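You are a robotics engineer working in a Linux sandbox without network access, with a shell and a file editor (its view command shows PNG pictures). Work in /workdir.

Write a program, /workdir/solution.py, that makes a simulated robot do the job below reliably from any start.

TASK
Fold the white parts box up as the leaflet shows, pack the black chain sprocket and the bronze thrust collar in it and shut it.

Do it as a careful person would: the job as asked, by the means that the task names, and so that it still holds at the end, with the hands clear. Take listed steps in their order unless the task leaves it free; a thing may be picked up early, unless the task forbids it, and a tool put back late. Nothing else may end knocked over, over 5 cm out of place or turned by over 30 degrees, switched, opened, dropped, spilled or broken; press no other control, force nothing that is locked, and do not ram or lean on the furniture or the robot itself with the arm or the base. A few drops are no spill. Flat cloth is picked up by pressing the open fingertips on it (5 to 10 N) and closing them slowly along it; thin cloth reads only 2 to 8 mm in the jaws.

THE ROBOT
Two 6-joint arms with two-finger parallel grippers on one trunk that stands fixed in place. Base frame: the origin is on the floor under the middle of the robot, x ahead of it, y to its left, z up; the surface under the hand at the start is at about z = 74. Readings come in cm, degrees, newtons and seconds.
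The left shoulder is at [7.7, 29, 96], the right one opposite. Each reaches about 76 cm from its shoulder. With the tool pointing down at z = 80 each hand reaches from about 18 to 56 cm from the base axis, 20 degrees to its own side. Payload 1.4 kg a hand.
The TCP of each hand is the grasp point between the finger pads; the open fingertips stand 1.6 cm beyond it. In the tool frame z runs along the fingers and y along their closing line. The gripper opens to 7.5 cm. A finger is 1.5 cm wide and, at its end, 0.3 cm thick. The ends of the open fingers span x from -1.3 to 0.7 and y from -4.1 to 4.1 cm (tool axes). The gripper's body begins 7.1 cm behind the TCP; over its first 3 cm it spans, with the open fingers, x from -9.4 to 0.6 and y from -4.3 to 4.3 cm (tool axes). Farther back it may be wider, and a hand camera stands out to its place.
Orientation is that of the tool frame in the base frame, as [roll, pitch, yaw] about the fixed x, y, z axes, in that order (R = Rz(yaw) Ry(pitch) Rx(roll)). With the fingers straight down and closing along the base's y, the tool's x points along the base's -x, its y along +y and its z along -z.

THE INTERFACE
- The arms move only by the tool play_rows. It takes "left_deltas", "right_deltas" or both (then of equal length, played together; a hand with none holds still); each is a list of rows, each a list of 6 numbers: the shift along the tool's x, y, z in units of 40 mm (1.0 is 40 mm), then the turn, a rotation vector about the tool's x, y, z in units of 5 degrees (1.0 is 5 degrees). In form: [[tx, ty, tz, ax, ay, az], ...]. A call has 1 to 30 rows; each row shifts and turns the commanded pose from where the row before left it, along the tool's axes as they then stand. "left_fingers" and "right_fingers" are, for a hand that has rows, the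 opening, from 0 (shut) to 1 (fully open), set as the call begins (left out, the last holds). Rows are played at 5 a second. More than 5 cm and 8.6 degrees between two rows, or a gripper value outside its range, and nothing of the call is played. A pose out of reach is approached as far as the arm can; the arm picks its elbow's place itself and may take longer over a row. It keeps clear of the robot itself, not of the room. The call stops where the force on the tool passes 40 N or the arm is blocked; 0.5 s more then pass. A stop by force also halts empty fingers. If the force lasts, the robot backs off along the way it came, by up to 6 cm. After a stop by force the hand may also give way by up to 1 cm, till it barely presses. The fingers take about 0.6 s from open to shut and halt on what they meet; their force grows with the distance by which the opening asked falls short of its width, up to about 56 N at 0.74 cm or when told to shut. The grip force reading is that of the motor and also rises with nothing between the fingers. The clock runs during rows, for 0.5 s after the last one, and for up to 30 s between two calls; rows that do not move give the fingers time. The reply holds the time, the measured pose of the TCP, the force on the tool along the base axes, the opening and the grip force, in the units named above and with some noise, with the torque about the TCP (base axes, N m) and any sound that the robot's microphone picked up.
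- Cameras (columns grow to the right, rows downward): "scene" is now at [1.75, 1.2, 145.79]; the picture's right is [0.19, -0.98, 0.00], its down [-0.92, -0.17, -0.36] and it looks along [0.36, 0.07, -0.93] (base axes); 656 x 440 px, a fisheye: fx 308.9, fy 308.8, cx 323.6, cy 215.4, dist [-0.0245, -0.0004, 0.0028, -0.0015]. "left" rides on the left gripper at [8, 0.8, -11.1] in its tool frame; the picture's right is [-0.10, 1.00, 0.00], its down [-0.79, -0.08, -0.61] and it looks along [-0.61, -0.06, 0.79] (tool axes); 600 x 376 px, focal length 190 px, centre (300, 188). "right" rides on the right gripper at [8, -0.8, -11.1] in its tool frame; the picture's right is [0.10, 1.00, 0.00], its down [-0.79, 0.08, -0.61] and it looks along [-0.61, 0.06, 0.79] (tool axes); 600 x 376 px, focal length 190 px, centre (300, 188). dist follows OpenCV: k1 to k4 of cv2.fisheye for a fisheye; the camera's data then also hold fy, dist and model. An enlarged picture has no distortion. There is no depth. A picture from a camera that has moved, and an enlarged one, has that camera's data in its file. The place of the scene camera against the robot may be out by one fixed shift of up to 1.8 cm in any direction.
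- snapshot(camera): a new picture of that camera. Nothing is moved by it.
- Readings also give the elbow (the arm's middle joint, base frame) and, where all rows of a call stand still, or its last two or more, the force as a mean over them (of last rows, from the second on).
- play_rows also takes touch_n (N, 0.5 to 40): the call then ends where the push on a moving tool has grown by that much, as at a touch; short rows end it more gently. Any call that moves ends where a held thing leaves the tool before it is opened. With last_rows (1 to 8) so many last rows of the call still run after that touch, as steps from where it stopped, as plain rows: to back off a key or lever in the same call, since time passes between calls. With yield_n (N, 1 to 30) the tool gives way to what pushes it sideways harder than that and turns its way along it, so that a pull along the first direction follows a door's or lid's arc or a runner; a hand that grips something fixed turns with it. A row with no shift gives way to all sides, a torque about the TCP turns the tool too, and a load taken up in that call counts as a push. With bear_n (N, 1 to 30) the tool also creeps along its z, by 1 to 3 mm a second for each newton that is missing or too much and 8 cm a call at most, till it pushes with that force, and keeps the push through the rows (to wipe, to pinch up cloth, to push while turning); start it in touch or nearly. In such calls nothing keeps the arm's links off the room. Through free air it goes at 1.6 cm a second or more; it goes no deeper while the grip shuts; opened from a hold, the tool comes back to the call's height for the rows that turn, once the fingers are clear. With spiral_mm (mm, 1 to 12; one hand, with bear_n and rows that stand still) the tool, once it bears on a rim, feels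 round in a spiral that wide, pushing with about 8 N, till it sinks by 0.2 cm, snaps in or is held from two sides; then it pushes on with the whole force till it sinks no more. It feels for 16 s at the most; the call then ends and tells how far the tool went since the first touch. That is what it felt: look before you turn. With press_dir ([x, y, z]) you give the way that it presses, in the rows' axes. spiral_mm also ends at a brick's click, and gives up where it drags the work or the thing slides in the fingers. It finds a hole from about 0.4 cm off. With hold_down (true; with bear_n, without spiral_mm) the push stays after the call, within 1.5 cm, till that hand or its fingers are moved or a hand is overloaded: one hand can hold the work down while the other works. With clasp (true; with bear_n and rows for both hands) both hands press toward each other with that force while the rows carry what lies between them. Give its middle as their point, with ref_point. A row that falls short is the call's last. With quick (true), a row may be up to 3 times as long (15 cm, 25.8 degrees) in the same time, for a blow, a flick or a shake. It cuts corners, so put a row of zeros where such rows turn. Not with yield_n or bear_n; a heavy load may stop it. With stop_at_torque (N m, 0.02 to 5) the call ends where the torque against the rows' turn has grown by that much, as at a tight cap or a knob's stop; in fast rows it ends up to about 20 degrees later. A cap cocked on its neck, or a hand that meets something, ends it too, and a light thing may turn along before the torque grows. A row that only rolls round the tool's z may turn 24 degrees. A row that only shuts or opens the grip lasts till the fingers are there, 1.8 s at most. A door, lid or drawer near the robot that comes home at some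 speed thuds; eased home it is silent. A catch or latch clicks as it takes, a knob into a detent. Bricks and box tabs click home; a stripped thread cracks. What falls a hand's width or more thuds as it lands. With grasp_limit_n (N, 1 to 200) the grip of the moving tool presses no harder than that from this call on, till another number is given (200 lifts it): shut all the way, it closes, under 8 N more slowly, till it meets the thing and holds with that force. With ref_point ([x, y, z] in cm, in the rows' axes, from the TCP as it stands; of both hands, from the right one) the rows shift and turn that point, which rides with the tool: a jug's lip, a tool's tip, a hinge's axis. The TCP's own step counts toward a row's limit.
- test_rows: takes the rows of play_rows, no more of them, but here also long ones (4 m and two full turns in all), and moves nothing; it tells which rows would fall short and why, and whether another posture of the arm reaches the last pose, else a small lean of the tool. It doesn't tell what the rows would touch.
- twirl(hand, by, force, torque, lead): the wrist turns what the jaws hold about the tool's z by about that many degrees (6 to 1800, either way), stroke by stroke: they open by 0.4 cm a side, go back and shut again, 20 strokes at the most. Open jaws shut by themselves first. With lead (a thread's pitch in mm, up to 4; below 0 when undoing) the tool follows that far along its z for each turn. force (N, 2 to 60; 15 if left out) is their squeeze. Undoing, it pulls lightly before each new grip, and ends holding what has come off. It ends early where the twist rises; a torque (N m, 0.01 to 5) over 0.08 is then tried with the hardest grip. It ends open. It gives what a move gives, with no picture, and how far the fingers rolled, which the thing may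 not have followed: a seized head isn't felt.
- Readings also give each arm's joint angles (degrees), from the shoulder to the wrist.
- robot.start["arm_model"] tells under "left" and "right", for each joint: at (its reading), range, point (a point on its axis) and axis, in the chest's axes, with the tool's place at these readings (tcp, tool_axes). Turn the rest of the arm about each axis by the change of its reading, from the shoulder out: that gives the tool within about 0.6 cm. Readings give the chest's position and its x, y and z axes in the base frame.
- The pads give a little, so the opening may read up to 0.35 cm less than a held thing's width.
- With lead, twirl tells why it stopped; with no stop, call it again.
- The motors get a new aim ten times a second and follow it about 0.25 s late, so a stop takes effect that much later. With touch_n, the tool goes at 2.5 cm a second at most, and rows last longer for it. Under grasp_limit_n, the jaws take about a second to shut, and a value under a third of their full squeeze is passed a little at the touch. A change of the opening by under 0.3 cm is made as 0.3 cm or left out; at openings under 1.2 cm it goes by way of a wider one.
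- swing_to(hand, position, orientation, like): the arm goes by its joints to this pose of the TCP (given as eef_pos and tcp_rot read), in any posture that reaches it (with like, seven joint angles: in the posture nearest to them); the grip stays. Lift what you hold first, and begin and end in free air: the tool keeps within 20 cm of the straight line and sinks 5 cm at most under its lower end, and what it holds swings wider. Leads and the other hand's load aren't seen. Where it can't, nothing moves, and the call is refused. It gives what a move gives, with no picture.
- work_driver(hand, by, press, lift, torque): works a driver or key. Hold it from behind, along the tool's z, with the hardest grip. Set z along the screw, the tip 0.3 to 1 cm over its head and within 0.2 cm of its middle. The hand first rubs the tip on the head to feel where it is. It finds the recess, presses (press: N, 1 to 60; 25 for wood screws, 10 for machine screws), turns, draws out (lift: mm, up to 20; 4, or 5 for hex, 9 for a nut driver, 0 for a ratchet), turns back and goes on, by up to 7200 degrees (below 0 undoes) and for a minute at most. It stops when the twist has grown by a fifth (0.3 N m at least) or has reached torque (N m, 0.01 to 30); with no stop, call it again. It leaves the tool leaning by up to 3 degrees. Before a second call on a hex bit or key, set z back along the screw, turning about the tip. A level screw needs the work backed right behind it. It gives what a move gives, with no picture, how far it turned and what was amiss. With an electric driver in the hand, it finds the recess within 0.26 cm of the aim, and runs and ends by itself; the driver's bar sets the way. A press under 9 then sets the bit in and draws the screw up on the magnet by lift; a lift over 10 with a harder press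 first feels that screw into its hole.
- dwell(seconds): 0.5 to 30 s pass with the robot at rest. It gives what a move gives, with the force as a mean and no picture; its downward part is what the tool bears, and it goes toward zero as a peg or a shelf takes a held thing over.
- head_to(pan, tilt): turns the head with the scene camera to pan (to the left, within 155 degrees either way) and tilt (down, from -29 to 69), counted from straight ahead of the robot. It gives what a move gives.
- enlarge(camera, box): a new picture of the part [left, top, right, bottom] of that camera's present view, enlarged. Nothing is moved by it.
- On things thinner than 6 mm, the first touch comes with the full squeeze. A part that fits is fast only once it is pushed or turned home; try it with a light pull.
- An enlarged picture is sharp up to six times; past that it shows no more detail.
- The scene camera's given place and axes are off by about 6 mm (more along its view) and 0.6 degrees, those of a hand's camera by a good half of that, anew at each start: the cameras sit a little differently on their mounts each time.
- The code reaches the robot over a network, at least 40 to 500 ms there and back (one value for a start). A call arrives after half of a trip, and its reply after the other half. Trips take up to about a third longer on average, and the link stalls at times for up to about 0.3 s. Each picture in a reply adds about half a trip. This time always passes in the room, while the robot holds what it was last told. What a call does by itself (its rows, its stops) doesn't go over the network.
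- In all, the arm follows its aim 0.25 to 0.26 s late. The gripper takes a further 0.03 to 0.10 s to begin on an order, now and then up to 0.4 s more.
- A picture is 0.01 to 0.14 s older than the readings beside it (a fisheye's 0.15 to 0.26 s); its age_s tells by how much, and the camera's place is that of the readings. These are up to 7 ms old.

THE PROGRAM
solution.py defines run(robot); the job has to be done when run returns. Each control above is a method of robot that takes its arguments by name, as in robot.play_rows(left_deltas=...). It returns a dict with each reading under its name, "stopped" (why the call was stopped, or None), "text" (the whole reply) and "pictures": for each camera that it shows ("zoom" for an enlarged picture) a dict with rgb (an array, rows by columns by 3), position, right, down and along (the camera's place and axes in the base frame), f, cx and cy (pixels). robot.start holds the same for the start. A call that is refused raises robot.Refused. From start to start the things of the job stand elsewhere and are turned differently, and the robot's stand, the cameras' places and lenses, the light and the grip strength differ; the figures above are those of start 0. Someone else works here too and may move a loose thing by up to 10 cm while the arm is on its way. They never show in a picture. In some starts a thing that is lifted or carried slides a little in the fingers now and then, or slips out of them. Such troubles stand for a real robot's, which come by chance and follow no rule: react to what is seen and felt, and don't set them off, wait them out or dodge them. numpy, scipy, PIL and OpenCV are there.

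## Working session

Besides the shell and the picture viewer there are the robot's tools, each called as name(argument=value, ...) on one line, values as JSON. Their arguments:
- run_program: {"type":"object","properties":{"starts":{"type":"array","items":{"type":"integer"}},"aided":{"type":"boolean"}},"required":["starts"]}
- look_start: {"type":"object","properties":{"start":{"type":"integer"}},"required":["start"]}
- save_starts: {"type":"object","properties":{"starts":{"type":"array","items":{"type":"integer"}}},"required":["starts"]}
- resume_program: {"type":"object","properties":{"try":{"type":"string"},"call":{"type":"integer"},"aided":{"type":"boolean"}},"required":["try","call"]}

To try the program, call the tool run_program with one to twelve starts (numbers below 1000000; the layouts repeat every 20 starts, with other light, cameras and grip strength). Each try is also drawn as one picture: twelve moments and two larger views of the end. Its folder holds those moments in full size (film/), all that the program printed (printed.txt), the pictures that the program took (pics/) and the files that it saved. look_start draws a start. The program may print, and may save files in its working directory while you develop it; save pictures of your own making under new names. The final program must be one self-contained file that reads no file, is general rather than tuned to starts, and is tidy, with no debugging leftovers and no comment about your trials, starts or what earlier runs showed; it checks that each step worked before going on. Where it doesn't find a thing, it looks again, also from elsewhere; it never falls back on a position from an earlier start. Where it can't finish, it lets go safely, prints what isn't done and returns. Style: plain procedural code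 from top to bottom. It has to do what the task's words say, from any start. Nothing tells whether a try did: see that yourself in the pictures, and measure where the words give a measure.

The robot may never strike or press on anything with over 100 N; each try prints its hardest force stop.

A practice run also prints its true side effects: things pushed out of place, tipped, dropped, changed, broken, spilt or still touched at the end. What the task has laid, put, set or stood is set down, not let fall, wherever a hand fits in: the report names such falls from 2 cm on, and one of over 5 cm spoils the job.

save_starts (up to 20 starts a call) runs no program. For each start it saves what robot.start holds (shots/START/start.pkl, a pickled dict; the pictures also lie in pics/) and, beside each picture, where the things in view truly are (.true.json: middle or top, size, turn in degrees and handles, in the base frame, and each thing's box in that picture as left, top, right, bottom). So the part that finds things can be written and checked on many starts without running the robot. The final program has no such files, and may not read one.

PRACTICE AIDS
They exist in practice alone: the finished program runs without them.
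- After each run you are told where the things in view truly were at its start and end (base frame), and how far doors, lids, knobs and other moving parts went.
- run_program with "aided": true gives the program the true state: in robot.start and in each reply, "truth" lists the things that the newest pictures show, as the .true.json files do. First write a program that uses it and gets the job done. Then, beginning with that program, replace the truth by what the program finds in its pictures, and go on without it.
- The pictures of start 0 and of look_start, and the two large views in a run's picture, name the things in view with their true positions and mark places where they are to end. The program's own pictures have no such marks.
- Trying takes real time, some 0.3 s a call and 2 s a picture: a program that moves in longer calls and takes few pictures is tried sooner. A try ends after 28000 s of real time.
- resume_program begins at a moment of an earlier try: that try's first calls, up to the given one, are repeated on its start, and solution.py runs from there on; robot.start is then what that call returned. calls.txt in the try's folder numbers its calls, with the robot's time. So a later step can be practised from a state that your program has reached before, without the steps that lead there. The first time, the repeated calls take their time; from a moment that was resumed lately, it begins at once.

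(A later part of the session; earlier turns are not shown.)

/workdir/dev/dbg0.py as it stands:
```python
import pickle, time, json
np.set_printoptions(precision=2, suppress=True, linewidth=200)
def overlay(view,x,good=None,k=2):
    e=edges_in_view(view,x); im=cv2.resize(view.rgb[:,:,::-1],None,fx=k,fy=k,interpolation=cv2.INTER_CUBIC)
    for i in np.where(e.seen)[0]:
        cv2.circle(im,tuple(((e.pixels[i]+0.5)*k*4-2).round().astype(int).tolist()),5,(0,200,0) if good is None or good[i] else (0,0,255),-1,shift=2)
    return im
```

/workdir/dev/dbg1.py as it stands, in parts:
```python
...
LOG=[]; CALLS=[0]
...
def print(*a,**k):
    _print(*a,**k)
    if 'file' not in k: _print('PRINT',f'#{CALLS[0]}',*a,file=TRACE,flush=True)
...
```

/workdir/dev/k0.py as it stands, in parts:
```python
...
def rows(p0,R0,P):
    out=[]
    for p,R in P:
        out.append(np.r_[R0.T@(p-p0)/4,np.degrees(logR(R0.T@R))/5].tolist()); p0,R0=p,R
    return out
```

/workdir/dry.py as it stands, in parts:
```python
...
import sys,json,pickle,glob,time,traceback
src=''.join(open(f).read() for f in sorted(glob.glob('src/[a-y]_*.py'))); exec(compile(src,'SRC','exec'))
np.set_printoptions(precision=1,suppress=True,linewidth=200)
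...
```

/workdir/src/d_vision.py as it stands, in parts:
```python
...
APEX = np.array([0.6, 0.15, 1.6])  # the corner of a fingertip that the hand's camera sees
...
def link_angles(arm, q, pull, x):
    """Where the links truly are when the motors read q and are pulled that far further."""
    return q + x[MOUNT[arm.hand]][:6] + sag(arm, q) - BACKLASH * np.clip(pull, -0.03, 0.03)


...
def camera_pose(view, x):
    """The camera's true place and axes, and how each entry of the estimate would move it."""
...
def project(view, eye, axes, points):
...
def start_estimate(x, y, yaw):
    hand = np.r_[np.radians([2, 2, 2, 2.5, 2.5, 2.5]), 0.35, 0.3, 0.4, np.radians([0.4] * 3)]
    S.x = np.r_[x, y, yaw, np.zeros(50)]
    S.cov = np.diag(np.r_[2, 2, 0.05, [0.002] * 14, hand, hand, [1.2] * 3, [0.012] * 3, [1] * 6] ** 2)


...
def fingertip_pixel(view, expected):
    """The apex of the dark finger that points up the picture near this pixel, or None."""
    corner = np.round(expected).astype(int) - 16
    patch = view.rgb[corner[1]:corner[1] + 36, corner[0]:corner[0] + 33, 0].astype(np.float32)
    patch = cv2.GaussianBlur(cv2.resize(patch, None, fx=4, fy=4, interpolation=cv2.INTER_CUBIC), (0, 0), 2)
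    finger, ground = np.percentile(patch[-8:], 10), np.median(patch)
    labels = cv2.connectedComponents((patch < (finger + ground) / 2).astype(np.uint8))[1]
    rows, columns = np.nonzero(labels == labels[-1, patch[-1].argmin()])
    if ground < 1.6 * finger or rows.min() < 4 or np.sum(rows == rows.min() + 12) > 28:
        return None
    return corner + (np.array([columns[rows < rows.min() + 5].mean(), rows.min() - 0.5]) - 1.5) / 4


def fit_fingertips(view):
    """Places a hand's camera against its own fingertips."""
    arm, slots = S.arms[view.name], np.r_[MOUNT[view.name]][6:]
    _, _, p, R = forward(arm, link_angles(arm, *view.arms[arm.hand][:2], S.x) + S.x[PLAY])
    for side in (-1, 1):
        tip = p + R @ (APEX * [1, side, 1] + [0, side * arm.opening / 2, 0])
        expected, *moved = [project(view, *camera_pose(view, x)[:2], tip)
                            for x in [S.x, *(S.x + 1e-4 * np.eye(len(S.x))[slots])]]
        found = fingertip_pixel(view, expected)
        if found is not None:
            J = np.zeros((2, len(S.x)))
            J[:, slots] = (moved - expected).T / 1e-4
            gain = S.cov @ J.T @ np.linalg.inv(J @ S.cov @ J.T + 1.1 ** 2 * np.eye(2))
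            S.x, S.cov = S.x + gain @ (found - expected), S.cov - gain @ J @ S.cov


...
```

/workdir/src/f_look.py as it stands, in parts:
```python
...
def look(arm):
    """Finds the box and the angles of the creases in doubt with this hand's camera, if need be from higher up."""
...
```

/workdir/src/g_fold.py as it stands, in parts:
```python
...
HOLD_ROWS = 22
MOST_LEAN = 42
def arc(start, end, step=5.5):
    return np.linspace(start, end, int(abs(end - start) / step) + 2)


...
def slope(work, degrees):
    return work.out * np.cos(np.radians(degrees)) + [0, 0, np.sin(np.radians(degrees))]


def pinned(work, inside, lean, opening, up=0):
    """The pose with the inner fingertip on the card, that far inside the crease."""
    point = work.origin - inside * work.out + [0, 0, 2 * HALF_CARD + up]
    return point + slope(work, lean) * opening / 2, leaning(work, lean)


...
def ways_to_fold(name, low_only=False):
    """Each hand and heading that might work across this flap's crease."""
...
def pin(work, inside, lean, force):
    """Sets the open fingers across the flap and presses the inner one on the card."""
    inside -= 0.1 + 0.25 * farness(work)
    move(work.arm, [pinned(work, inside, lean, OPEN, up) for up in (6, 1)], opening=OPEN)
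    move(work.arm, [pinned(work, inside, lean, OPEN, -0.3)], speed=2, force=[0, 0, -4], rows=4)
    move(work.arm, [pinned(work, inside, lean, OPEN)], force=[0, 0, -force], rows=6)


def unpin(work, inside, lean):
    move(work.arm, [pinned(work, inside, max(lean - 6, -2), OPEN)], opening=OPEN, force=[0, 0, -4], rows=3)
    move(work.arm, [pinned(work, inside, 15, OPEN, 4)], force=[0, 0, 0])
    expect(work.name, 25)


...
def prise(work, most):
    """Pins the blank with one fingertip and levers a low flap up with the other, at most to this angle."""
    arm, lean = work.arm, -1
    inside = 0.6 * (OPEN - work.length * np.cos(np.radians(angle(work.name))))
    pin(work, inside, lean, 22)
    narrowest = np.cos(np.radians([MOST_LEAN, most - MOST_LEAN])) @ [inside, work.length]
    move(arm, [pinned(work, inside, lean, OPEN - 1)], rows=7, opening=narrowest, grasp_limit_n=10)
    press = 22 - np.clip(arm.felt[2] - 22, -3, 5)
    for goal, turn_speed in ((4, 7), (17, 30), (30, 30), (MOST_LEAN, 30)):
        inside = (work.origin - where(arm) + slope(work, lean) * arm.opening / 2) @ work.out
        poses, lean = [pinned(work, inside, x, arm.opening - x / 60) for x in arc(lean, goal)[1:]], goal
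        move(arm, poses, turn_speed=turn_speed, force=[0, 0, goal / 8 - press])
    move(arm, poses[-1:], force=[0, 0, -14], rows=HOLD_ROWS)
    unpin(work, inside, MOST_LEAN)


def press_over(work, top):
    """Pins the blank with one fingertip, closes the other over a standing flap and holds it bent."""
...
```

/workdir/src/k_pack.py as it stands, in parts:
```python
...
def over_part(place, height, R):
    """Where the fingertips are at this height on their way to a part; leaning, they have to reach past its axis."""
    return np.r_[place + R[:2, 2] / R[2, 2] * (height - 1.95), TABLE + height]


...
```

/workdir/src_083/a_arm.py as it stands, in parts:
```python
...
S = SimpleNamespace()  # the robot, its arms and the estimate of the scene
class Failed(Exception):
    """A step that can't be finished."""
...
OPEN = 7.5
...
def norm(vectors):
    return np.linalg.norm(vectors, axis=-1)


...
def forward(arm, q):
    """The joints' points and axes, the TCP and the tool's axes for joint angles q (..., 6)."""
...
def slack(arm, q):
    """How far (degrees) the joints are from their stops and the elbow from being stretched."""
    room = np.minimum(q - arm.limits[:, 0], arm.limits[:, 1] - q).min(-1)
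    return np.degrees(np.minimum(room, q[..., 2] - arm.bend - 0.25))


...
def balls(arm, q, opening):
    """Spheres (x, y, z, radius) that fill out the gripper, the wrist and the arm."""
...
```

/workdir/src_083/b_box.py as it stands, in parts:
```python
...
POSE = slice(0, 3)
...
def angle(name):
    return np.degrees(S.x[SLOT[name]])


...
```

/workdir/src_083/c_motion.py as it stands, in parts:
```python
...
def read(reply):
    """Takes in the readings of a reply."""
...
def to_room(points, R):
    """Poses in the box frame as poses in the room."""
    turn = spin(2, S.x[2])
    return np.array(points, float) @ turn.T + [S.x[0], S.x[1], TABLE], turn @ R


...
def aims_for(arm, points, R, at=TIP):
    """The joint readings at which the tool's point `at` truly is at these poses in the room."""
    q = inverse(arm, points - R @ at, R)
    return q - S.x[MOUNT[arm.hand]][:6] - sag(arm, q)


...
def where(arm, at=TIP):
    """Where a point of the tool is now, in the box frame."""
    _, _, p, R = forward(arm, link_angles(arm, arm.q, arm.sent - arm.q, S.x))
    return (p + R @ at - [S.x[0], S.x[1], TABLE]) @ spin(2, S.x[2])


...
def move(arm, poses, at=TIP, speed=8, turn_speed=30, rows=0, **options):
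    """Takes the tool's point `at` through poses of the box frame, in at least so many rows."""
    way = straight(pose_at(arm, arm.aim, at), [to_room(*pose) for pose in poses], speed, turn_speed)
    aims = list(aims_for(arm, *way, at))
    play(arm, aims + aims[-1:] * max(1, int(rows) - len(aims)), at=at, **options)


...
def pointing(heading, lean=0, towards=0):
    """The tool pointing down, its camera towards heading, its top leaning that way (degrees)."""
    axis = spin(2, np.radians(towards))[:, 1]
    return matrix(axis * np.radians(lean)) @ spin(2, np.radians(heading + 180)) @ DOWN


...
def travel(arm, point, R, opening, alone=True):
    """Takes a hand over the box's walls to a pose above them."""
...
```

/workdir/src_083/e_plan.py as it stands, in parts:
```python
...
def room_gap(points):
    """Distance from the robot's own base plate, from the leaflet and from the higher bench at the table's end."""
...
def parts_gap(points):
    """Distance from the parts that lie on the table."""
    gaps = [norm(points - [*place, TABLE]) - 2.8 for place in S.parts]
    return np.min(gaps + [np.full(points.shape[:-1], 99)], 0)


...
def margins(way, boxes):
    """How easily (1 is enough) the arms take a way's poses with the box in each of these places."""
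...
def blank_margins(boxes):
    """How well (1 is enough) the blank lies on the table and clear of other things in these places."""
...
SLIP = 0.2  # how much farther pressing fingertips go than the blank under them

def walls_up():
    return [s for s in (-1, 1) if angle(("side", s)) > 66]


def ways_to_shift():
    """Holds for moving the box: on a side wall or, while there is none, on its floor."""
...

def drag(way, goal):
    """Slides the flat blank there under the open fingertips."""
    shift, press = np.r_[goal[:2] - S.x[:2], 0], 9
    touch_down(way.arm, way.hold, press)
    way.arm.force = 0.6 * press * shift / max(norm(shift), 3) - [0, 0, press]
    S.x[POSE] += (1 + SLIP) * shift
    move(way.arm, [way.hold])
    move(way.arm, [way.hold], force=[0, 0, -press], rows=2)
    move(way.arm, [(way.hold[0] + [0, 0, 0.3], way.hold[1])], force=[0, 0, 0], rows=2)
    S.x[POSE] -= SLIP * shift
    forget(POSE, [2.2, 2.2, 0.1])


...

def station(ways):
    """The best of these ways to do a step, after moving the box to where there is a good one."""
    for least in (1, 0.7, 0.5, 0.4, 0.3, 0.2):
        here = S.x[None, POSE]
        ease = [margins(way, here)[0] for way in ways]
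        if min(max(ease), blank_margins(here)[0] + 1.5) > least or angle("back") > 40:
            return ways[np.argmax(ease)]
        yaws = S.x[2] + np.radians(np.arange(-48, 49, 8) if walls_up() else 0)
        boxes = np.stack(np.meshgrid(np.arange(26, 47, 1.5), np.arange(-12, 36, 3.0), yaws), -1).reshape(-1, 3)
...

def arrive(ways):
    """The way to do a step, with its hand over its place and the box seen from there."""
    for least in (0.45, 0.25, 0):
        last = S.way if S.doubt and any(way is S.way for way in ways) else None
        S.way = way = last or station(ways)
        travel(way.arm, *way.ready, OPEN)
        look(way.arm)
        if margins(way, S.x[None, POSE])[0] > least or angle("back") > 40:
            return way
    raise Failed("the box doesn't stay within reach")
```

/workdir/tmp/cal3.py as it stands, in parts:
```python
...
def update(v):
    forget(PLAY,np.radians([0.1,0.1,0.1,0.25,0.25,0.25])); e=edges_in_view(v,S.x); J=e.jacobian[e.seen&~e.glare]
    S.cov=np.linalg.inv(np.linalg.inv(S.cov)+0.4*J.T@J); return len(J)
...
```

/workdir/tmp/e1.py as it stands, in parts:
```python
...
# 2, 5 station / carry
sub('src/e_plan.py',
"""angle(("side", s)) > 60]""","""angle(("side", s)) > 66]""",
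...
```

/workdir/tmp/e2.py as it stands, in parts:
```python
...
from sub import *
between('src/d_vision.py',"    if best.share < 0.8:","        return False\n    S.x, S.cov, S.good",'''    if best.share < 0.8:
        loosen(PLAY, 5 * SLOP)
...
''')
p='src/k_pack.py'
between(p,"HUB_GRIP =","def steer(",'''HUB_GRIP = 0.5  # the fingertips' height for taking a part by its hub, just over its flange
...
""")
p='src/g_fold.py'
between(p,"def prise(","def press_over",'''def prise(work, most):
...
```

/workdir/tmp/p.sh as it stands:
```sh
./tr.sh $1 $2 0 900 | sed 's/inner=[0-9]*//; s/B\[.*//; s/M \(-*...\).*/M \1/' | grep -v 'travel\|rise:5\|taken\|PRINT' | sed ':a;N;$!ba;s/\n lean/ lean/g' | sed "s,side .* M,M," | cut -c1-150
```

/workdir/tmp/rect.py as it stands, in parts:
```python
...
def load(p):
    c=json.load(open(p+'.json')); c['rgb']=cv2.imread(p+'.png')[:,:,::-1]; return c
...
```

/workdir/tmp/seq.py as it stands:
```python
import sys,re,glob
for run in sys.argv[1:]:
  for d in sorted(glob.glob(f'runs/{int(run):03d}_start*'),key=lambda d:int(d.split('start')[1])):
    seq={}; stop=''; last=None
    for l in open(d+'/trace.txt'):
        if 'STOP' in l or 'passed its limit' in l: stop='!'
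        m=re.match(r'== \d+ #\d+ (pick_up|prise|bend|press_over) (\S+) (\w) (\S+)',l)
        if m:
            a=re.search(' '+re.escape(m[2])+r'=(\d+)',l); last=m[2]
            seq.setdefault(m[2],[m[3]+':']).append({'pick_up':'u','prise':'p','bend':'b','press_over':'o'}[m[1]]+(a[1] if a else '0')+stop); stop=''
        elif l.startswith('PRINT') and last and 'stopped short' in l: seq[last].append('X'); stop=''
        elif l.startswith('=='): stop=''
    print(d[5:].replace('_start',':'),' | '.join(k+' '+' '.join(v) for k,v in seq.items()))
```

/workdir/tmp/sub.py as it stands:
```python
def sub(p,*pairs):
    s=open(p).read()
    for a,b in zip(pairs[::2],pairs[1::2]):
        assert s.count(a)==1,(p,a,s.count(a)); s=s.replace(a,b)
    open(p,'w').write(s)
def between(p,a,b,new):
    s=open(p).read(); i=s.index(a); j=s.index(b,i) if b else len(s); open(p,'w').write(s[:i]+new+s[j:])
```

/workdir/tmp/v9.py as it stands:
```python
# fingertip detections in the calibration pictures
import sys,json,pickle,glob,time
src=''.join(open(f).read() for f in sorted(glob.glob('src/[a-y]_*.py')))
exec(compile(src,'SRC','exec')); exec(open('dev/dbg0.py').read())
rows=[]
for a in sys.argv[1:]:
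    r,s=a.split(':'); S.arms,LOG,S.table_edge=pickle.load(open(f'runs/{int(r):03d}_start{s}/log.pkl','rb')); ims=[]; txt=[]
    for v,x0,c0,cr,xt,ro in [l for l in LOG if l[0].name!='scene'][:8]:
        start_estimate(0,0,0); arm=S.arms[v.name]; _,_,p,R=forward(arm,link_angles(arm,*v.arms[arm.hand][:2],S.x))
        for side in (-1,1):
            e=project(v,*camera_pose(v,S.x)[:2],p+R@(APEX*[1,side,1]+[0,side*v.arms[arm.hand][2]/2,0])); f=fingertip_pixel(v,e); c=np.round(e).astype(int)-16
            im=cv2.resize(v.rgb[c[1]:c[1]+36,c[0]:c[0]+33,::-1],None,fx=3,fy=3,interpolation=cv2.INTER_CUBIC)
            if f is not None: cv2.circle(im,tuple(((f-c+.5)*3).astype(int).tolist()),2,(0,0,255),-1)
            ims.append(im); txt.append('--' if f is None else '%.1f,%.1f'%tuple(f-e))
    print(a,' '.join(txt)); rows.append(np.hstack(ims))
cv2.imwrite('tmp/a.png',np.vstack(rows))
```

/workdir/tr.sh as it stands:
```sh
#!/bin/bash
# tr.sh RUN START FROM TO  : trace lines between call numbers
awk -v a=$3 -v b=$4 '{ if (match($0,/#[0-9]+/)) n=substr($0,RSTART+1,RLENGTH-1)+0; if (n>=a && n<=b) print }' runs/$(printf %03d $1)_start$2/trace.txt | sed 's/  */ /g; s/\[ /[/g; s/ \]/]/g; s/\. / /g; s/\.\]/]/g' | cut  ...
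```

```bash
cd /workdir && export OMP_NUM_THREADS=1; python3 tmp/v9.py 82:29 84:29 84:28; for r in "84 29 186 193" "84 29 200 207" "84 29 246 251" "84 29 266 273" "84 29 279 284"; do ./tr.sh $r 250 | grep "prise\|pin:5\|>>" | sed 's/ B\[/ [/; s/, 74\.[0-9]\]//; s/inner=18//' | cut -c1-130; echo; done
```

```text
82:29 -4.5,1.0 1.4,0.4 -3.9,0.6 2.1,0.2 -4.7,0.3 1.4,-0.3 -4.1,0.3 1.8,0.4 -2.7,1.1 2.5,1.8 -2.6,-0.4 3.2,-0.3 -3.3,0.7 2.0,1.8 -2.1,-0.1 3.2,0.2
84:29 -3.9,0.8 2.2,0.4 -3.7,0.7 2.1,0.7 -4.3,0.8 1.5,0.2 -4.0,0.5 2.0,0.6 -3.0,0.4 2.2,1.2 -2.6,0.6 3.6,0.3 12.2,-2.3 2.5,1.8 -1.9,0.0 3.5,0.3
84:28 -3.2,-1.0 -0.4,-0.3 -1.9,-0.6 0.5,0.0 -3.4,-0.9 -1.1,-1.4 -2.4,-1.6 0.1,-0.9 -1.0,0.4 -2.8,0.3 -0.9,0.1 -2.5,-0.8 -1.0,-0.3 -2.3,0.0 -0.1,-0.4 -1.6,-1.3
#186 pin:5 l [10.2 0 0.2] d [-0.1 0.3 -0.2] F [4 -3 14] op 7.45 g 0  s+=22 [38.0, 18.3,33,0
#187 prise:6 l [9.5 0 0.2] d [0.1 0.3 -0.2] F [4 -1 16] op 6.32 g 9  s+=22 [38.0, 18.3,33,0
#188 prise:11 l [9.5 0 0.5] d [-0.1 0.6 -0.3] F [6 -3 20] op 6.26 g 6  s+=27 [38.0, 18.3,33,0
#189 prise:11 l [9.1 0 1.2] d [0 0.7 -0.3] F [6 -1 19] op 5.80 g 7  s+=43 [37.9, 18.2,33,0
#190 prise:11 l [8.6 0 1.6] d [0.1 0.7 -0.1] F [6 -2 18] op 5.41 g 7  s+=59 [37.9, 18.2,33,0
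#191 prise:11 l [8 0 1.9] d [0.2 0.6 -0.1] F [1 -1 22] op 5.00 g 6  s+=72 [37.8, 18.2,33,0
#192 prise:12 l [8 0 1.9] d [0.4 0.4 0.2] F [2 -2 17] op 4.62 g 10  s+=69 [37.4, 17.9,33,0

#200 pin:5 l [9.8 0 0.2] d [-0.2 0.5 -0.1] F [4 -3 14] op 7.46 g 0  s+=37 [37.2, 17.8,33,0
#201 prise:6 l [9 0 0.2] d [-0.6 0.5 -0.2] F [2 -1 19] op 4.96 g 3  s+=52 [37.3, 17.8,33,0
#202 prise:11 l [8.3 0 0.5] d [-1.3 0.5 -0.3] F [3 -4 20] op 2.52 g 1  s+=83 [37.3, 17.8,33,0
#203 prise:11 l [6.9 0 0.6] d [-0.1 0.8 -0.1] F [4 -2 19] op 2.45 g 0  s+=97 [37.3, 17.8,33,0
#204 prise:11 l [6.5 0 0.8] d [0.1 0.7 0] F [5 -0 17] op 2.41 g 0  s+=109 [37.3, 17.8,33,0
#205 prise:11 l [6.1 0 0.9] d [0.1 0.6 0.1] F [-0 -1 22] op 2.23 g 0  s+=122 [37.3, 17.8,33,0
#206 prise:12 l [6.1 0 0.9] d [0.3 0.4 0.3] F [1 -1 17] op 2.24 g 0  s+=122 [37.3, 17.8,33,0

#246 pin:5 l [-10 0 0.2] d [-0.3 0.2 0.2] F [-1 -0 17] op 7.50 g 0  s-=22 s+=77 [37.6, 2.7,8,0
#247 prise:6 l [-9.5 0 0.2] d [-0.4 0.2 0] F [-3 -0 23] op 6.26 g 13  s-=23 s+=77 [37.5, 2.7,8,0
#248 prise:11 l [-9.9 0 0.5] d [-0 0.2 -0.1] F [-4 -0 20] op 6.21 g 11  s-=27 s+=77 [37.5, 2.7,8,0
#249 prise:11 l [-9.6 0 1.2] d [0.1 0.2 -0.1] F [-4 1 20] op 5.93 g 7  s-=44 s+=77 [37.5, 2.7,8,0
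#250 prise:11 l [-9 0 1.7] d [-0.1 0.2 -0.1] F [-4 3 18] op 5.20 g 6  s-=59 s+=77 [37.8, 2.8,8,0
 >> stopped in row 1 (left hand): the force on the tool passed its limit at 40 N (the readings are from after the stop); the comma
#251 prise:11 l [-9 0.3 1.8] d [0 0 0] F [1 -1 3] op 4.74 g 4 STOP  s-=55 s+=77 [38.2, 2.9,8,0

#266 pin:5 l [-9.9 0 0.2] d [-0.2 0.1 0.2] F [-2 0 16] op 7.24 g 0  s-=27 s+=77 [38.3, 2.9,8,0
#267 prise:6 l [-9.4 0 0.2] d [-0.4 0 -0] F [-2 -2 23] op 5.92 g 11  s-=28 s+=77 [38.3, 2.9,8,0
#268 prise:11 l [-9.8 0 0.5] d [-0 -0 -0.1] F [-3 1 21] op 5.87 g 8  s-=32 s+=77 [38.3, 2.9,8,0
#269 prise:11 l [-9.5 0 1.1] d [0 -0 -0.1] F [-4 2 19] op 5.32 g 8  s-=48 s+=77 [38.3, 2.9,8,0
#270 prise:11 l [-9.1 0 1.5] d [-0.1 -0.1 -0.1] F [-3 1 18] op 4.51 g 8  s-=61 s+=77 [38.7, 3.0,9,0
#271 prise:11 l [-8.7 0 1.6] d [-0.1 -0.2 0.1] F [-5 3 17] op 4.49 g 7  s-=72 s+=77 [38.7, 3.0,9,0
#272 prise:12 l [-8.7 0 1.6] d [-0 -0.2 0.1] F [-4 3 15] op 4.47 g 6  s-=73 s+=77 [38.7, 3.0,9,0

#279 pin:5 l [-9.5 0 0.2] d [-0.3 0.2 0.1] F [0 -2 16] op 7.46 g 0  s-=39 s+=77 [38.6, 3.2,8,0
#280 prise:6 l [-9 0 0.2] d [0.7 0.1 -0.1] F [-1 3 23] op 3.88 g 5  s-=62 s+=77 [38.4, 3.1,8,0
#281 prise:11 l [-8.3 0 0.4] d [0.8 0.1 -0.1] F [-2 2 20] op 2.31 g 1  s-=83 s+=77 [38.4, 3.1,8,0
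#282 prise:11 l [-7.3 0 0.6] d [0 0.1 -0] F [-3 1 18] op 2.28 g 0  s-=98 s+=77 [38.4, 3.1,8,0
#283 prise:11 l [-7 0 0.8] d [-0 0 -0] F [-4 2 17] op 2.24 g 0  s-=110 s+=77 [38.4, 3.1,8,0
 >> stopped in row 4 (left hand): the force on the tool passed its limit at 40 N (the readings are from after the stop); the comma
#284 prise:11 l [-6.5 -0.4 1.4] d [0 0 0] F [5 -5 2] op 2.53 g 1 STOP  s-=108 s+=77 [39.6, 3.0,10,0
```

View /workdir/tmp/a.png

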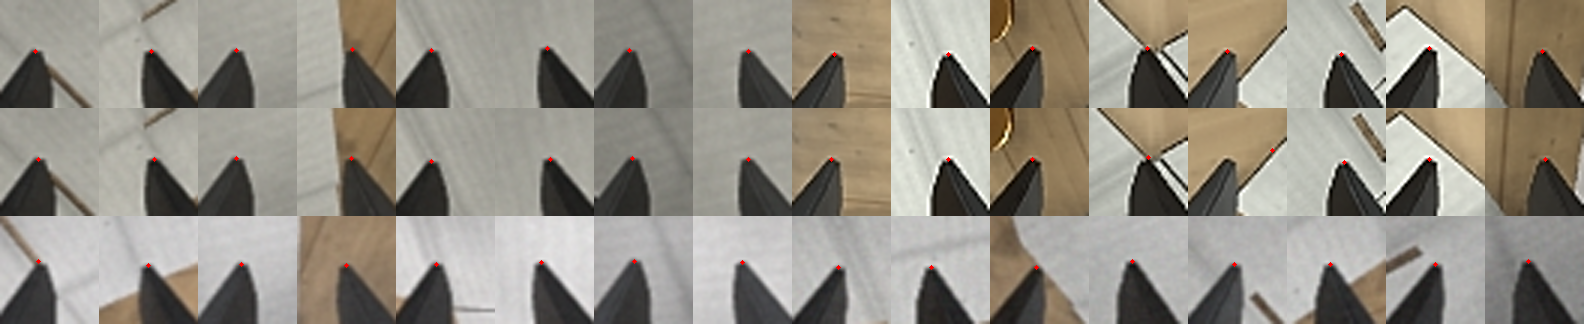

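```bash
cd /workdir && export OMP_NUM_THREADS=1; python3 tmp/seq.py 83 | cut -c1-260; python3 tmp/seq.py 84 | cut -c1-260; sed -n '/^def prise/,/^def press_over/p' src_083/g_fold.py
```

```text
083:21 inner l: u22 | s+ l: u23 p40 p67 o78 | s- l: u23 p35 p64 o72 o79 | w+ l: u24 p57 o94 | w- l: u24 p39 p64 o89 | flap l: u23 p60
083:22 inner l: u21 | s+ l: u23 X p67 o79 | s- l: u25 p37 p64 o72 o78 | w+ l: u24 p9 u32 X u32 p67 o94 | w- l: u0! u23 p39 p65 o88 | flap l: u24 p61
083:23 inner l: u21 | s+ l: u0! u21 p34 p67 o73 o78 | s- r: u22 p36 p67 o77 | w+ l: u23 p44 p68 o91 | w- l: u24 p54 p66 o89 | flap l: u23 p59
083:25 inner l: u0! u23 | s+ l: u24 p37 p68 o78 | s- l: u0! u22 p36 p67 o78 | w+ l: u24 p45 X o90 | w- l: u22 p59 o93 | flap l: u23 p56
083:27 inner l: u21 | s+ l: u23 p41 p69 o79 | s- l: u0 u23 p36 p64 o75 | w+ l: u19 p38 X o93 | w- l: u24 p47 p66 o88 | flap l: u24 p59
083:28 inner r: u22 | s+ l: u23 p40 p68 o75 | s- l: u23 p36 p66 o76 | w+ l: u24 p66 o94 | w- l: u23 p60 o89 | flap l: u23 p60
083:31 inner l: u21 | s+ l: u0! u0 u18 p34 p67 o79 | s- l: u0 u0 u23 p35 p66 o78 | w+ l: u24 p64 o93 | w- l: u0! u23 p39 p64 o88 | flap l: u23 p58
083:32 inner l: u21 | s+ l: u23 p41 p68 o79 | s- l: u0 u0 u23 p36 p64 o72 o79 | w+ l: u24 p64 o89 o98 | w- l: u25 p57 o86 o92 | flap l: u24 p52
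083:34 inner l: u22 | s+ l: u23 p63 o76 | s- l: u23 p36 p65 o76 | w+ l: u24 p66 o92 | w- l: u24 p38 p66 o91 | flap l: u23 p60
083:36 inner l: u21 | s+ l: u23 p37 p68 o78 | s- l: u0 u20 p35 p65 o73 o78 | w+ l: u24 p64 o89 | w- l: u0! u23 p37 p64 o88 o94 | flap l: u23 p59
083:37 inner r: u21 | s+ r: u22 p35 p67 o77 | s- r: u23 p36 p65 o75 | w+ l: u24 p68 o90 | w- l: u24 p63 o88 o94 | flap l: u23 p59
083:38 inner l: u22 | s- l: u23 p36 p66 o76 | s+ l: u0 u21 p36 p66 o76 | w- l: u24 p64 o90 | w+ l: u23 p64 o93 | flap l: u24 p62
084:22 inner l: u20 | s+ l: u23 p37 p69 o77 | s- l: u24 p39 p69 o78
084:25 inner l: u24 | s+ l: u24 p42 p70 o76 | s- l: u23 p37 p70 o79
084:28 inner r: u21 | s+ l: u23 p38 p69 o76 | s- l: u22 p37 p67 o75
084:29 inner l: u18 | s+ l: u22 p37 p68 o78 | s- l: u22 X p39 X
084:31 inner l: u21 | s+ l: u17 p33 p62 o74 o80 | s- l: u0 u2 u3! u4! u25 p38 X o74 o80
def prise(work, most):
    """Pins the blank with one fingertip and levers a low flap up with the other, at most to this angle."""
    arm, reach = work.arm, work.length * np.cos(np.radians(angle(work.name)))
    inside = OPEN - 0.55 - reach
    pin(work, inside, -1, 22)
    narrowest = np.cos(np.radians([MOST_LEAN, most - MOST_LEAN])) @ [inside, work.length]
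    move(arm, [pinned(work, inside, -1, OPEN - 0.55)], rows=4, opening=narrowest, grasp_limit_n=10)
    gap = max(arm.opening, work.length + 0.5)
    poses = [pinned(work, gap - reach, x, gap - x / 60) for x in arc(4, MOST_LEAN)]
    move(arm, poses[:1], turn_speed=7, force=[0, 0, np.clip(arm.felt[2] - 22, -3, 5) - 22])
    move(arm, poses, force=[0, 0, arm.force[2] + 4])
    move(arm, poses[-1:], force=[0, 0, -14], rows=HOLD_ROWS)
    unpin(work, gap - reach, MOST_LEAN)


def press_over(work, top):
```

```bash
cd /workdir && export OMP_NUM_THREADS=1; cat > tmp/v10.py <<'E'
import sys,json,pickle,glob,time
src=''.join(open(f).read() for f in sorted(glob.glob('src/[a-y]_*.py')))
src=src.replace("    if ground < 1.6 * finger","    W[:]=[np.sum(rows == rows.min() + k) for k in (6,12,20)]\n    if ground < 1.6 * finger")
exec(compile(src,'SRC','exec')); exec(open('dev/dbg0.py').read()); W=[]; good=[]; none=0
for d in sorted(glob.glob('runs/08[0-4]_start*')+glob.glob('runs/07[5-9]_start*')):
    try: S.arms,LOG,S.table_edge=pickle.load(open(d+'/log.pkl','rb'))
    except Exception: continue
    L=[l for l in LOG if l[0].name!='scene'][:8]
    if len(L)<8 or not L[0][5]: continue
    res={}
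    for v,x0,c0,cr,xt,ro in L:
        start_estimate(0,0,0); arm=S.arms[v.name]; _,_,p,R=forward(arm,link_angles(arm,*v.arms[arm.hand][:2],S.x))
        for side in (-1,1):
            e=project(v,*camera_pose(v,S.x)[:2],p+R@(APEX*[1,side,1]+[0,side*v.arms[arm.hand][2]/2,0])); f=fingertip_pixel(v,e)
            if f is None: none+=1
            else: res.setdefault((v.name,side),[]).append(np.r_[f-e,W])
    for k,a in res.items():
        a=np.array(a); dev=norm(a[:,:2]-np.median(a[:,:2],0))
        for x,dv in zip(a,dev):
            if dv>2.2: print(d,k,x,round(dv,1))
            else: good.append(np.r_[x[2:],dv])
good=np.array(good); print(len(good),'none',none); print(np.percentile(good,[0,1,5,50,95,99,100],axis=0))
E
python3 tmp/v10.py
```

```text
runs/076_start11 ('right', -1) [ 0.78  3.99 20.   25.   31.  ] 3.1
runs/076_start25 ('left', -1) [-14.87  -5.1    9.    10.    11.  ] 14.2
runs/076_start29 ('right', -1) [16.29 -7.89  5.    3.    6.  ] 20.2
runs/076_start30 ('left', -1) [-15.85  -9.95   4.     9.     8.  ] 16.7
runs/076_start35 ('left', 1) [ 5.02 -7.43 21.   26.   34.  ] 2.2
runs/082_start35 ('left', -1) [ -3.52 -10.23  10.     9.    17.  ] 4.5
runs/082_start35 ('right', 1) [ 5.1   2.42 19.   26.   34.  ] 2.3
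runs/083_start25 ('left', -1) [-15.37  -5.09   6.     8.     9.  ] 14.6
runs/083_start27 ('right', -1) [ 1.9  -1.48 18.   22.   30.  ] 2.3
runs/083_start36 ('right', -1) [-15.43  -9.66  11.    14.    35.  ] 15.0
runs/083_start37 ('right', -1) [-4.93 -0.36 19.   25.   33.  ] 2.4
runs/083_start38 ('right', -1) [ 5.69  1.59 19.   21.   24.  ] 2.2
runs/084_start25 ('left', -1) [-15.97  -4.68   8.     8.     9.  ] 15.3
runs/084_start29 ('right', -1) [12.22 -2.31  4.   12.   28.  ] 14.7
600 none 42
[[12.   17.   23.    0.  ]
 [16.   21.   25.    0.  ]
 [17.   22.   29.    0.08]
 [19.   24.   32.    0.6 ]
 [21.   27.   35.    1.42]
 [22.   28.   38.    1.71]
 [24.   28.   41.    2.04]]
```

```bash
cd /workdir && export OMP_NUM_THREADS=1; grep -n "STOP" runs/084_start31/trace.txt | cut -c1-60; N=$(grep "STOP" runs/084_start31/trace.txt | head -1 | sed 's/#\([0-9]*\).*/\1/'); ./tr.sh 84 31 $((N-6)) $((N+6)) 250 | sed 's/ B\[/ [/; s/, 74\.[0-9]\]//; s/inner=[0-9]*//' | cut -c1-130; for s in 22 25 28 31; do grep -h "prise:1[12]" runs/084_start$s/trace.txt | sed 's/.*F \[ *\(-\?[0-9]*\)\. *\(-\?[0-9]*\)\. *\(-\?[0-9]*\)\.\].*/\3/' | tr '\n' ' '; echo; done; ./tr.sh 84 31 150 260 250 | grep "pick_up\|pin:" | tail -42 | sed 's/ B\[/ [/; s/, 74\.[0-9]\]//; s/inner=[0-9]*//' | cut -c1-120
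```

```text
202:#193 pick_up:6 l [-10.5   0.1   0.5] d [0. 0. 0.] F [-0.
212:#202 pick_up:6 l [-10.2   0.1   0.6] d [0. 0. 0.] F [-0.
252:#239 prise:11 l [-7.  -0.3  1.1] d [0. 0. 0.] F [ 2. -1.
255:#240 let_go:11 l [-7.  -0.3  1.1] d [-0.2 -0.4  0.7] F [
#187 unpin:2 l [-10.5 0 5.3] d [0.3 -0 -0] F [4 -2 -1] op 7.50 g 0  s-=2 s+=80 [39.6, 15.3,3,0
== 322 #187 pick_up s- l 3  s-=2 s+=80 [39.6, 15.3,3,0
#188 travel:9 l [-9.4 0 10.1] d [0.2 -0.2 0] F [3 -2 -1] op 7.50 g 0  s-=2 s+=80 [39.6, 15.3,3,0
 look 23 #189 l ok=True 136/0.95 dpose [-1.6 -0.1] 1.1 {} 0.7s  s-=2 s+=80 [39.6, 15.3,3,0
#190 pin:3 l [-9.9 0 1] d [0.1 0 0] F [1 0 2] op 7.50 g 0  s-=2 s+=80 [39.6, 15.3,3,0
#191 pin:4 l [-9.9 0 -0.3] d [0 0.1 0.7] F [1 1 16] op 7.50 g 0  s-=2 s+=80 [39.6, 15.3,3,0
#192 pin:5 l [-9.9 0 0] d [-0.1 -0 0.4] F [1 1 13] op 7.47 g 0  s-=2 s+=80 [39.6, 15.3,3,0
 >> stopped in row 2 (left hand): the force on the tool passed its limit at 40 N (the readings are from after the stop); the comma
#193 pick_up:6 l [-10.5 0.1 0.5] d [0 0 0] F [-0 -0 3] op 5.27 g 0 STOP  s-=4 s+=80 [39.9, 15.3,3,0
#194 unpin:1 l [-10.6 0 0.2] d [0.1 0 0.2] F [-6 3 10] op 7.47 g 0  s-=3 s+=80 [40.4, 15.3,3,0
#195 unpin:2 l [-10.5 0 5.3] d [-0.1 -0.2 -0.2] F [-4 3 1] op 7.47 g 0  s-=3 s+=80 [40.4, 15.3,3,0
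== 333 #195 pick_up s- l 0  s-=3 s+=80 [40.4, 15.3,3,0
#196 travel:9 l [-9.4 0 10.1] d [-0.2 -0.4 0.1] F [2 -2 0] op 7.47 g 0  s-=3 s+=80 [40.4, 15.3,3,0
 look 24 #198 l ok=True 137/0.95 dpose [-1.6 0] 1.1 {} 0.8s  s-=3 s+=80 [40.4, 15.3,3,0
#199 pin:3 l [-9.9 0 1.3] d [-0 0.2 0.2] F [0 -0 2] op 7.47 g 0  s-=3 s+=80 [40.4, 15.3,3,0
21 21 20 25 19 24 21 20 26 20 21 15 17 15 16 19 21 18 17 15 
22 21 18 2 2 20 20 12 19 14 21 17 18 16 17 22 20 18 17 17 
20 20 19 23 17 21 20 18 22 18 24 21 22 20 14 22 23 21 21 15 
20 17 19 22 20 19 15 15 24 19 20 19 16 16 16 20 21 20 0 
#180 pin:4 l [-9.9 0 -0.1] d [0 0.2 0.5] F [-4 1 14] op 7.47 g 0  s+=80 [39.2, 15.3,3,0
#181 pin:5 l [-9.9 0 0.2] d [-0.1 0.2 0.2] F [-1 1 15] op 7.47 g 0  s+=80 [39.2, 15.3,3,0
#182 pick_up:6 l [-9.9 0 0.2] d [-0.2 0.1 0.2] F [-2 -1 15] op 5.05 g 10  s+=80 [39.6, 15.3,4,0
#183 pick_up:10 l [-9.8 0 0.5] d [-0.4 0 0.1] F [-6 0 22] op 5.05 g 11  s-=6 s+=80 [39.6, 15.3,4,0
#184 pick_up:10 l [-8.9 0 1.9] d [-0.2 0.1 -0.1] F [-6 1 17] op 4.80 g 0  s+=80 [39.6, 15.3,4,0
#185 pick_up:12 l [-8.9 0 1.9] d [-0.2 0.1 0] F [-5 1 13] op 4.80 g 0  s+=80 [39.6, 15.3,3,0
#186 unpin:1 l [-9.9 0 2.5] d [-0.5 0.1 0.3] F [3 -1 3] op 7.47 g 0  s-=2 s+=80 [39.6, 15.3,3,0
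#187 unpin:2 l [-10.5 0 5.3] d [0.3 -0 -0] F [4 -2 -1] op 7.50 g 0  s-=2 s+=80 [39.6, 15.3,3,0
== 322 #187 pick_up s- l 3  s-=2 s+=80 [39.6, 15.3,3,0
#190 pin:3 l [-9.9 0 1] d [0.1 0 0] F [1 0 2] op 7.50 g 0  s-=2 s+=80 [39.6, 15.3,3,0
#191 pin:4 l [-9.9 0 -0.3] d [0 0.1 0.7] F [1 1 16] op 7.50 g 0  s-=2 s+=80 [39.6, 15.3,3,0
#192 pin:5 l [-9.9 0 0] d [-0.1 -0 0.4] F [1 1 13] op 7.47 g 0  s-=2 s+=80 [39.6, 15.3,3,0
#193 pick_up:6 l [-10.5 0.1 0.5] d [0 0 0] F [-0 -0 3] op 5.27 g 0 STOP  s-=4 s+=80 [39.9, 15.3,3,0
#194 unpin:1 l [-10.6 0 0.2] d [0.1 0 0.2] F [-6 3 10] op 7.47 g 0  s-=3 s+=80 [40.4, 15.3,3,0
#195 unpin:2 l [-10.5 0 5.3] d [-0.1 -0.2 -0.2] F [-4 3 1] op 7.47 g 0  s-=3 s+=80 [40.4, 15.3,3,0
== 333 #195 pick_up s- l 0  s-=3 s+=80 [40.4, 15.3,3,0
#199 pin:3 l [-9.9 0 1.3] d [-0 0.2 0.2] F [0 -0 2] op 7.47 g 0  s-=3 s+=80 [40.4, 15.3,3,0
#200 pin:4 l [-9.9 0 -0] d [-0.2 0.1 0.5] F [-2 0 14] op 7.47 g 0  s-=3 s+=80 [40.4, 15.3,3,0
#201 pin:5 l [-9.9 0 0.3] d [-0.2 0 0.2] F [-0 0 14] op 7.47 g 0  s-=3 s+=80 [40.4, 15.3,3,0
#202 pick_up:6 l [-10.2 0.1 0.6] d [0 0 0] F [-0 -0 3] op 5.39 g 0 STOP  s-=4 s+=80 [40.9, 15.3,4,0
#203 unpin:1 l [-10.6 0 0.2] d [0.4 0 0.3] F [4 -2 6] op 7.47 g 0  s-=4 s+=79 [41.9, 15.4,4,0
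#204 unpin:2 l [-10.5 0 5.3] d [0.2 -0.2 -0.1] F [-4 2 1] op 7.50 g 0  s-=4 s+=79 [41.9, 15.4,4,0
== 345 #204 pick_up s- l 4.5  s-=4 s+=79 [41.9, 15.4,4,0
#208 pin:3 l [-9.9 0 1.1] d [0.1 0.1 -0.1] F [0 -1 2] op 7.50 g 0  s-=4 s+=79 [41.9, 15.4,4,0
#209 pin:4 l [-9.9 0 -0.2] d [0 0.2 0.5] F [-0 -1 13] op 7.47 g 0  s-=4 s+=79 [41.9, 15.4,4,0
#210 pin:5 l [-9.9 0 0.1] d [-0.1 0.2 0.2] F [2 -1 14] op 7.47 g 0  s-=4 s+=79 [41.9, 15.4,4,0
#211 pick_up:6 l [-9.9 0 0.2] d [-0.2 0.1 0.2] F [0 -2 15] op 5.15 g 10  s-=5 s+=79 [42.2, 15.4,4,0
#212 pick_up:10 l [-9.8 0 0.5] d [-0.4 0.1 0.1] F [-5 0 20] op 5.15 g 10  s-=12 s+=79 [42.2, 15.4,4,0
#213 pick_up:10 l [-8.9 0 1.9] d [-0.2 0.1 0] F [-7 3 16] op 5.02 g 12  s-=50 s+=79 [42.2, 15.4,4,0
#214 pick_up:12 l [-8.9 0 1.9] d [-0.2 0.1 0.1] F [-2 -1 14] op 5.02 g 12  s-=50 s+=79 [42.2, 15.4,4,0
#215 unpin:1 l [-9.9 0 2.5] d [-0.4 0.1 0.2] F [5 -2 5] op 7.47 g 0  s-=25 s+=79 [42.2, 15.4,4,0
#216 unpin:2 l [-10.5 0 5.3] d [-0.1 -0.1 -0.2] F [5 -3 -2] op 7.50 g 0  s-=25 s+=79 [42.2, 15.4,4,0
== 369 #216 pick_up s- l 1.2  s-=25 s+=79 [42.2, 15.4,4,0
#219 pin:3 l [-9.9 0 1.2] d [-0.2 -0.2 0] F [-0 -1 2] op 7.50 g 0  s-=25 s+=79 [42.2, 15.4,4,0
#220 pin:4 l [-9.9 0 -0.1] d [-0.3 -0 0.5] F [-4 -0 13] op 7.50 g 0  s-=25 s+=79 [42.2, 15.4,4,0
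#221 pin:5 l [-9.9 0 0.2] d [-0.4 -0.2 0.1] F [-1 -0 15] op 7.50 g 0  s-=25 s+=79 [42.2, 15.4,4,0
#228 unpin:1 l [-10.2 0 2.5] d [0.2 -0.2 0.1] F [6 -3 4] op 7.47 g 0  s-=39 s+=79 [42.8, 15.4,5,0
#229 unpin:2 l [-10.7 0 5.3] d [-0.2 -0.4 -0.2] F [4 -2 -1] op 7.50 g 0  s-=38 s+=79 [42.6, 15.5,4,0
#232 pin:3 l [-9.5 0 1.2] d [-0.2 -0.2 -0.1] F [-1 -1 3] op 7.50 g 0  s-=38 s+=79 [42.6, 15.5,4,0
#233 pin:4 l [-9.5 0 -0.1] d [-0.3 -0.2 0.5] F [-3 -1 12] op 7.50 g 0  s-=38 s+=79 [42.6, 15.5,4,0
#234 pin:5 l [-9.5 0 0.2] d [-0.4 -0.3 0.1] F [-1 -1 15] op 7.50 g 0  s-=38 s+=79 [42.6, 15.5,4,0
#260 pin:3 l [-7.9 0 1.3] d [0 0 0] F [-1 -1 2] op 7.50 g 0  s-=60 s+=79 [39.6, 15.2,8,0
```

```bash
cd /workdir && export OMP_NUM_THREADS=1; cat > tmp/t1.py <<'E'
import sys,json,pickle,glob,time
src=''.join(open(f).read() for f in sorted(glob.glob('src/[a-y]_*.py'))); exec(compile(src,'SRC','exec'))
np.set_printoptions(precision=2,suppress=True,linewidth=200)
keep,_=pickle.load(open('runs/084_start29/ck_2.pkl','rb')); vars(S).update(keep)
A,LOG,_=pickle.load(open('runs/084_start29/log.pkl','rb')); S.x=LOG[-1][1].copy(); print(S.x[:3],np.degrees(S.x[3:17]).round())
A,SC=pickle.load(open('runs/084_start29/scenes.pkl','rb')); S.parts=SC[-1][4]; print(S.parts,S.leaflet.foot)
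here=S.x[None,POSE]; ways=ways_to_fold(('side',-1)); holds=ways_to_shift()
print('ways',[margins(w,here)[0].round(2) for w in ways],'blank',blank_margins(here),'holds',[margins(h,here)[0].round(2) for h in holds])
for way in holds+ways:
    arm,poses,op=way.poses[0]; p,R=map(np.array,zip(*poses)); q=aims_for(arm,*to_room(p,R)); sl=slack(arm,q); k=sl.argmin(); room=np.degrees(np.minimum(q[k]-arm.limits[:,0],arm.limits[:,1]-q[k])); c,r=balls(arm,q,op)
    print(arm.hand,k,sl.min().round(),room.round(),(room_gap(c)-r).min().round(1),(parts_gap(c)-r).min().round(1))
E
python3 tmp/t1.py
```

```text
[39.39  2.92  0.22] [-0. -0. 18.  0.  0.  0. 58. -0.  0.  0. 76.  0. -0. -0.]
[array([ 50.53, -21.16]), array([ 33.82, -28.04])] [62.5 39.  74. ]
ways [np.float64(-2.16), np.float64(-8.94), np.float64(-5.31), np.float64(-5.19)] blank [1.45] holds [np.float64(-0.07), np.float64(-2.93), np.float64(-1.97), np.float64(-3.56)]
left 1 -0.0 [138.  50.  26.   9.  87.  75.] 8.9 16.2
left 0 -12.0 [145.  68.  74.  39.  87. -12.] 6.2 20.0
right 1 -8.0 [137.  46.  18.   6.  87.   5.] 8.5 17.9
right 0 -14.0 [128.  36.  12.   9.  87.  59.] 7.1 19.4
left 4 -9.0 [136.  31.  20.  -9.  56.  69.] 6.4 13.2
left 0 -36.0 [121.  86.  54.  68.  82. -36.] 4.5 15.8
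right 4 -21.0 [135.  27.  12. -21.  73.   9.] 5.7 14.9
right 2 -21.0 [125.  29.  12. -21.  67.  55.] 4.0 15.5
```

```bash
cd /workdir && export OMP_NUM_THREADS=1; cat tmp/sub.py; cat > tmp/e3.py <<'E'
import sys; sys.path.insert(0,'tmp')
from sub import *
p='src/e_plan.py'
between(p,"def walls_up(","def drag(",'''def ways_to_shift(by_wall):
    """Holds for moving the box: on a side wall that stands, or on its floor."""
    if by_wall:
        holds = [(np.array([s * 8, 0, 3.2]), pointing(heading))
                 for s in (-1, 1) if angle(("side", s)) > 66 for heading in (90, 270)]
    else:
        holds = [(np.array([0, 0, 0.3]), pointing(heading)) for heading in (0, 90, 180, 270)]
    return [SimpleNamespace(arm=arm, hold=(point, R), ready=(np.r_[point[:2], 9], R),
                            poses=[(arm, [(point, R), (np.r_[point[:2], 9], R)], 6)])
            for arm in S.arms.values() for point, R in holds]


''')
between(p,"def station(","def arrive(",'''def shift_box(ways, least, by_wall):
    """Moves the box to where one of these ways is that easy, and those of the next steps too. Tells whether it could."""
    here, holds = S.x[None, POSE], ways_to_shift(by_wall)
    if not holds:
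        return False
    yaws = S.x[2] + np.radians(np.arange(-48, 49, 8) if by_wall else 0)
    boxes = np.stack(np.meshgrid(np.arange(26, 47, 1.5), np.arange(-12, 36, 3.0), yaws), -1).reshape(-1, 3)
    boxes = boxes[blank_margins(boxes) > 1.5 * least - 0.8]
    boxes = boxes[blank_margins((boxes + here) / 2) > min(0, 1.5 * least - 0.8, *blank_margins(here))]
    ends = boxes + (0 if by_wall else SLIP) * (boxes - here)
    reach = np.array([np.minimum(margins(hold, ends), margins(hold, here)) for hold in holds])
    suited = (reach.max(0) > 0.7) & (np.max([margins(way, boxes) for way in ways], 0) > least)
    if not suited.any():
        return False
    score = 100 * suited - 0.025 * norm(boxes[:, :2] - here[:, :2]) - abs(boxes[:, 2] - here[:, 2])
    for step, weight in zip([ways] + S.next_steps, (1, 0.5, 0.5, 0.5, 0.5)):
        ease = np.max([margins(way, boxes[suited]) for way in step], 0)
        score[suited] += weight * np.clip(ease, 0, 2.5)
        suited[suited] = ease > 1.5
    hold = holds[reach[:, score.argmax()].argmax()]
    travel(hold.arm, *hold.ready, OPEN)
    look(hold.arm)
    (carry if by_wall else drag)(hold, boxes[score.argmax()])
    move(hold.arm, [hold.ready])
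    look(hold.arm)
    return True


def station(ways):
    """The best of these ways to do a step, after moving the box to where there is a good one."""
    for least in (1, 0.7, 0.5, 0.4, 0.3, 0.2, 0.1):
        ease = [margins(way, S.x[None, POSE])[0] for way in ways]
        if min(max(ease), blank_margins(S.x[None, POSE])[0] + 1.5) > least or angle("back") > 40:
            return ways[np.argmax(ease)]
        if not shift_box(ways, least, by_wall=True) and S.parts:
            shift_box(ways, least, by_wall=False)
    raise Failed("the box can't be brought within reach")


''')
sub('src/d_vision.py',"    if ground < 1.6 * finger or rows.min() < 4 or np.sum(rows == rows.min() + 12) > 28:\n",
"    widths = np.bincount(rows - rows.min(), minlength=13)\n    if ground < 1.6 * finger or rows.min() < 4 or widths[6] < 14 or not 18 <= widths[12] <= 28:\n",
"1.1 ** 2 * np.eye(2)","0.7 ** 2 * np.eye(2)")
between('src/g_fold.py',"    pin(work, inside, lean, 22)\n","def press_over(",'''    narrowest = np.cos(np.radians([MOST_LEAN, most - MOST_LEAN])) @ [inside, work.length]
    with suppress(Failed):
        pin(work, inside, lean, 22)
        move(arm, [pinned(work, inside, lean, OPEN - 1)], rows=7, opening=narrowest, grasp_limit_n=10)
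        press = 22 - np.clip(arm.felt[2] - 22, -3, 5)
        for goal, turn_speed in ((4, 7), (17, 30), (30, 30), (MOST_LEAN, 20)):
            inside = (work.origin - where(arm) + slope(work, lean) * arm.opening / 2) @ work.out
            poses, lean = [pinned(work, inside, x, arm.opening - x / 60) for x in arc(lean, goal)[1:]], goal
            move(arm, poses, turn_speed=turn_speed, force=[0, 0, goal / 5.5 - press])
        move(arm, poses[-1:], force=[0, 0, -13], rows=HOLD_ROWS)
    unpin(work, inside, lean)


''')
sub('src/k_pack.py',"(height - 1.95)","(height - 2.5)")
E
python3 tmp/e3.py; sed -n '/^def prise/,/^def press_over/p' src/g_fold.py; cat tmp/all.sh tmp/steps.py
```

```text
def sub(p,*pairs):
    s=open(p).read()
    for a,b in zip(pairs[::2],pairs[1::2]):
        assert s.count(a)==1,(p,a,s.count(a)); s=s.replace(a,b)
    open(p,'w').write(s)
def between(p,a,b,new):
    s=open(p).read(); i=s.index(a); j=s.index(b,i) if b else len(s); open(p,'w').write(s[:i]+new+s[j:])
def prise(work, most):
    """Pins the blank with one fingertip and levers a low flap up with the other, at most to this angle."""
    arm, lean = work.arm, -1
    inside = 0.6 * (OPEN - work.length * np.cos(np.radians(angle(work.name))))
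    narrowest = np.cos(np.radians([MOST_LEAN, most - MOST_LEAN])) @ [inside, work.length]
    with suppress(Failed):
        pin(work, inside, lean, 22)
        move(arm, [pinned(work, inside, lean, OPEN - 1)], rows=7, opening=narrowest, grasp_limit_n=10)
        press = 22 - np.clip(arm.felt[2] - 22, -3, 5)
        for goal, turn_speed in ((4, 7), (17, 30), (30, 30), (MOST_LEAN, 20)):
            inside = (work.origin - where(arm) + slope(work, lean) * arm.opening / 2) @ work.out
            poses, lean = [pinned(work, inside, x, arm.opening - x / 60) for x in arc(lean, goal)[1:]], goal
            move(arm, poses, turn_speed=turn_speed, force=[0, 0, goal / 5.5 - press])
        move(arm, poses[-1:], force=[0, 0, -13], rows=HOLD_ROWS)
    unpin(work, inside, lean)


def press_over(work, top):
#!/bin/bash
cd /workdir; seq ${1:-0} ${2:-19} | xargs -P2 -I{} sh -c 'python3 dry.py {} > tmp/dry_{}.txt 2>&1'
for n in $(seq ${1:-0} ${2:-19}); do echo "$n: drags $(grep -c ' drag ' tmp/dry_$n.txt) carries $(grep -c ' carry ' tmp/dry_$n.txt) | $(tail -1 tmp/dry_$n.txt)"; grep TIGHT tmp/dry_$n.txt | grep -v "hold_blank 3\|roll_front\|push_flap\|raise_front" | sort | uniq | head -4; done
steps=list_steps()
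for k,(_,do,ways,*goal) in enumerate(steps):
    S.next_steps=[step[2] for step in steps[k+1:] if step[2]]; do(ways,*goal)
```

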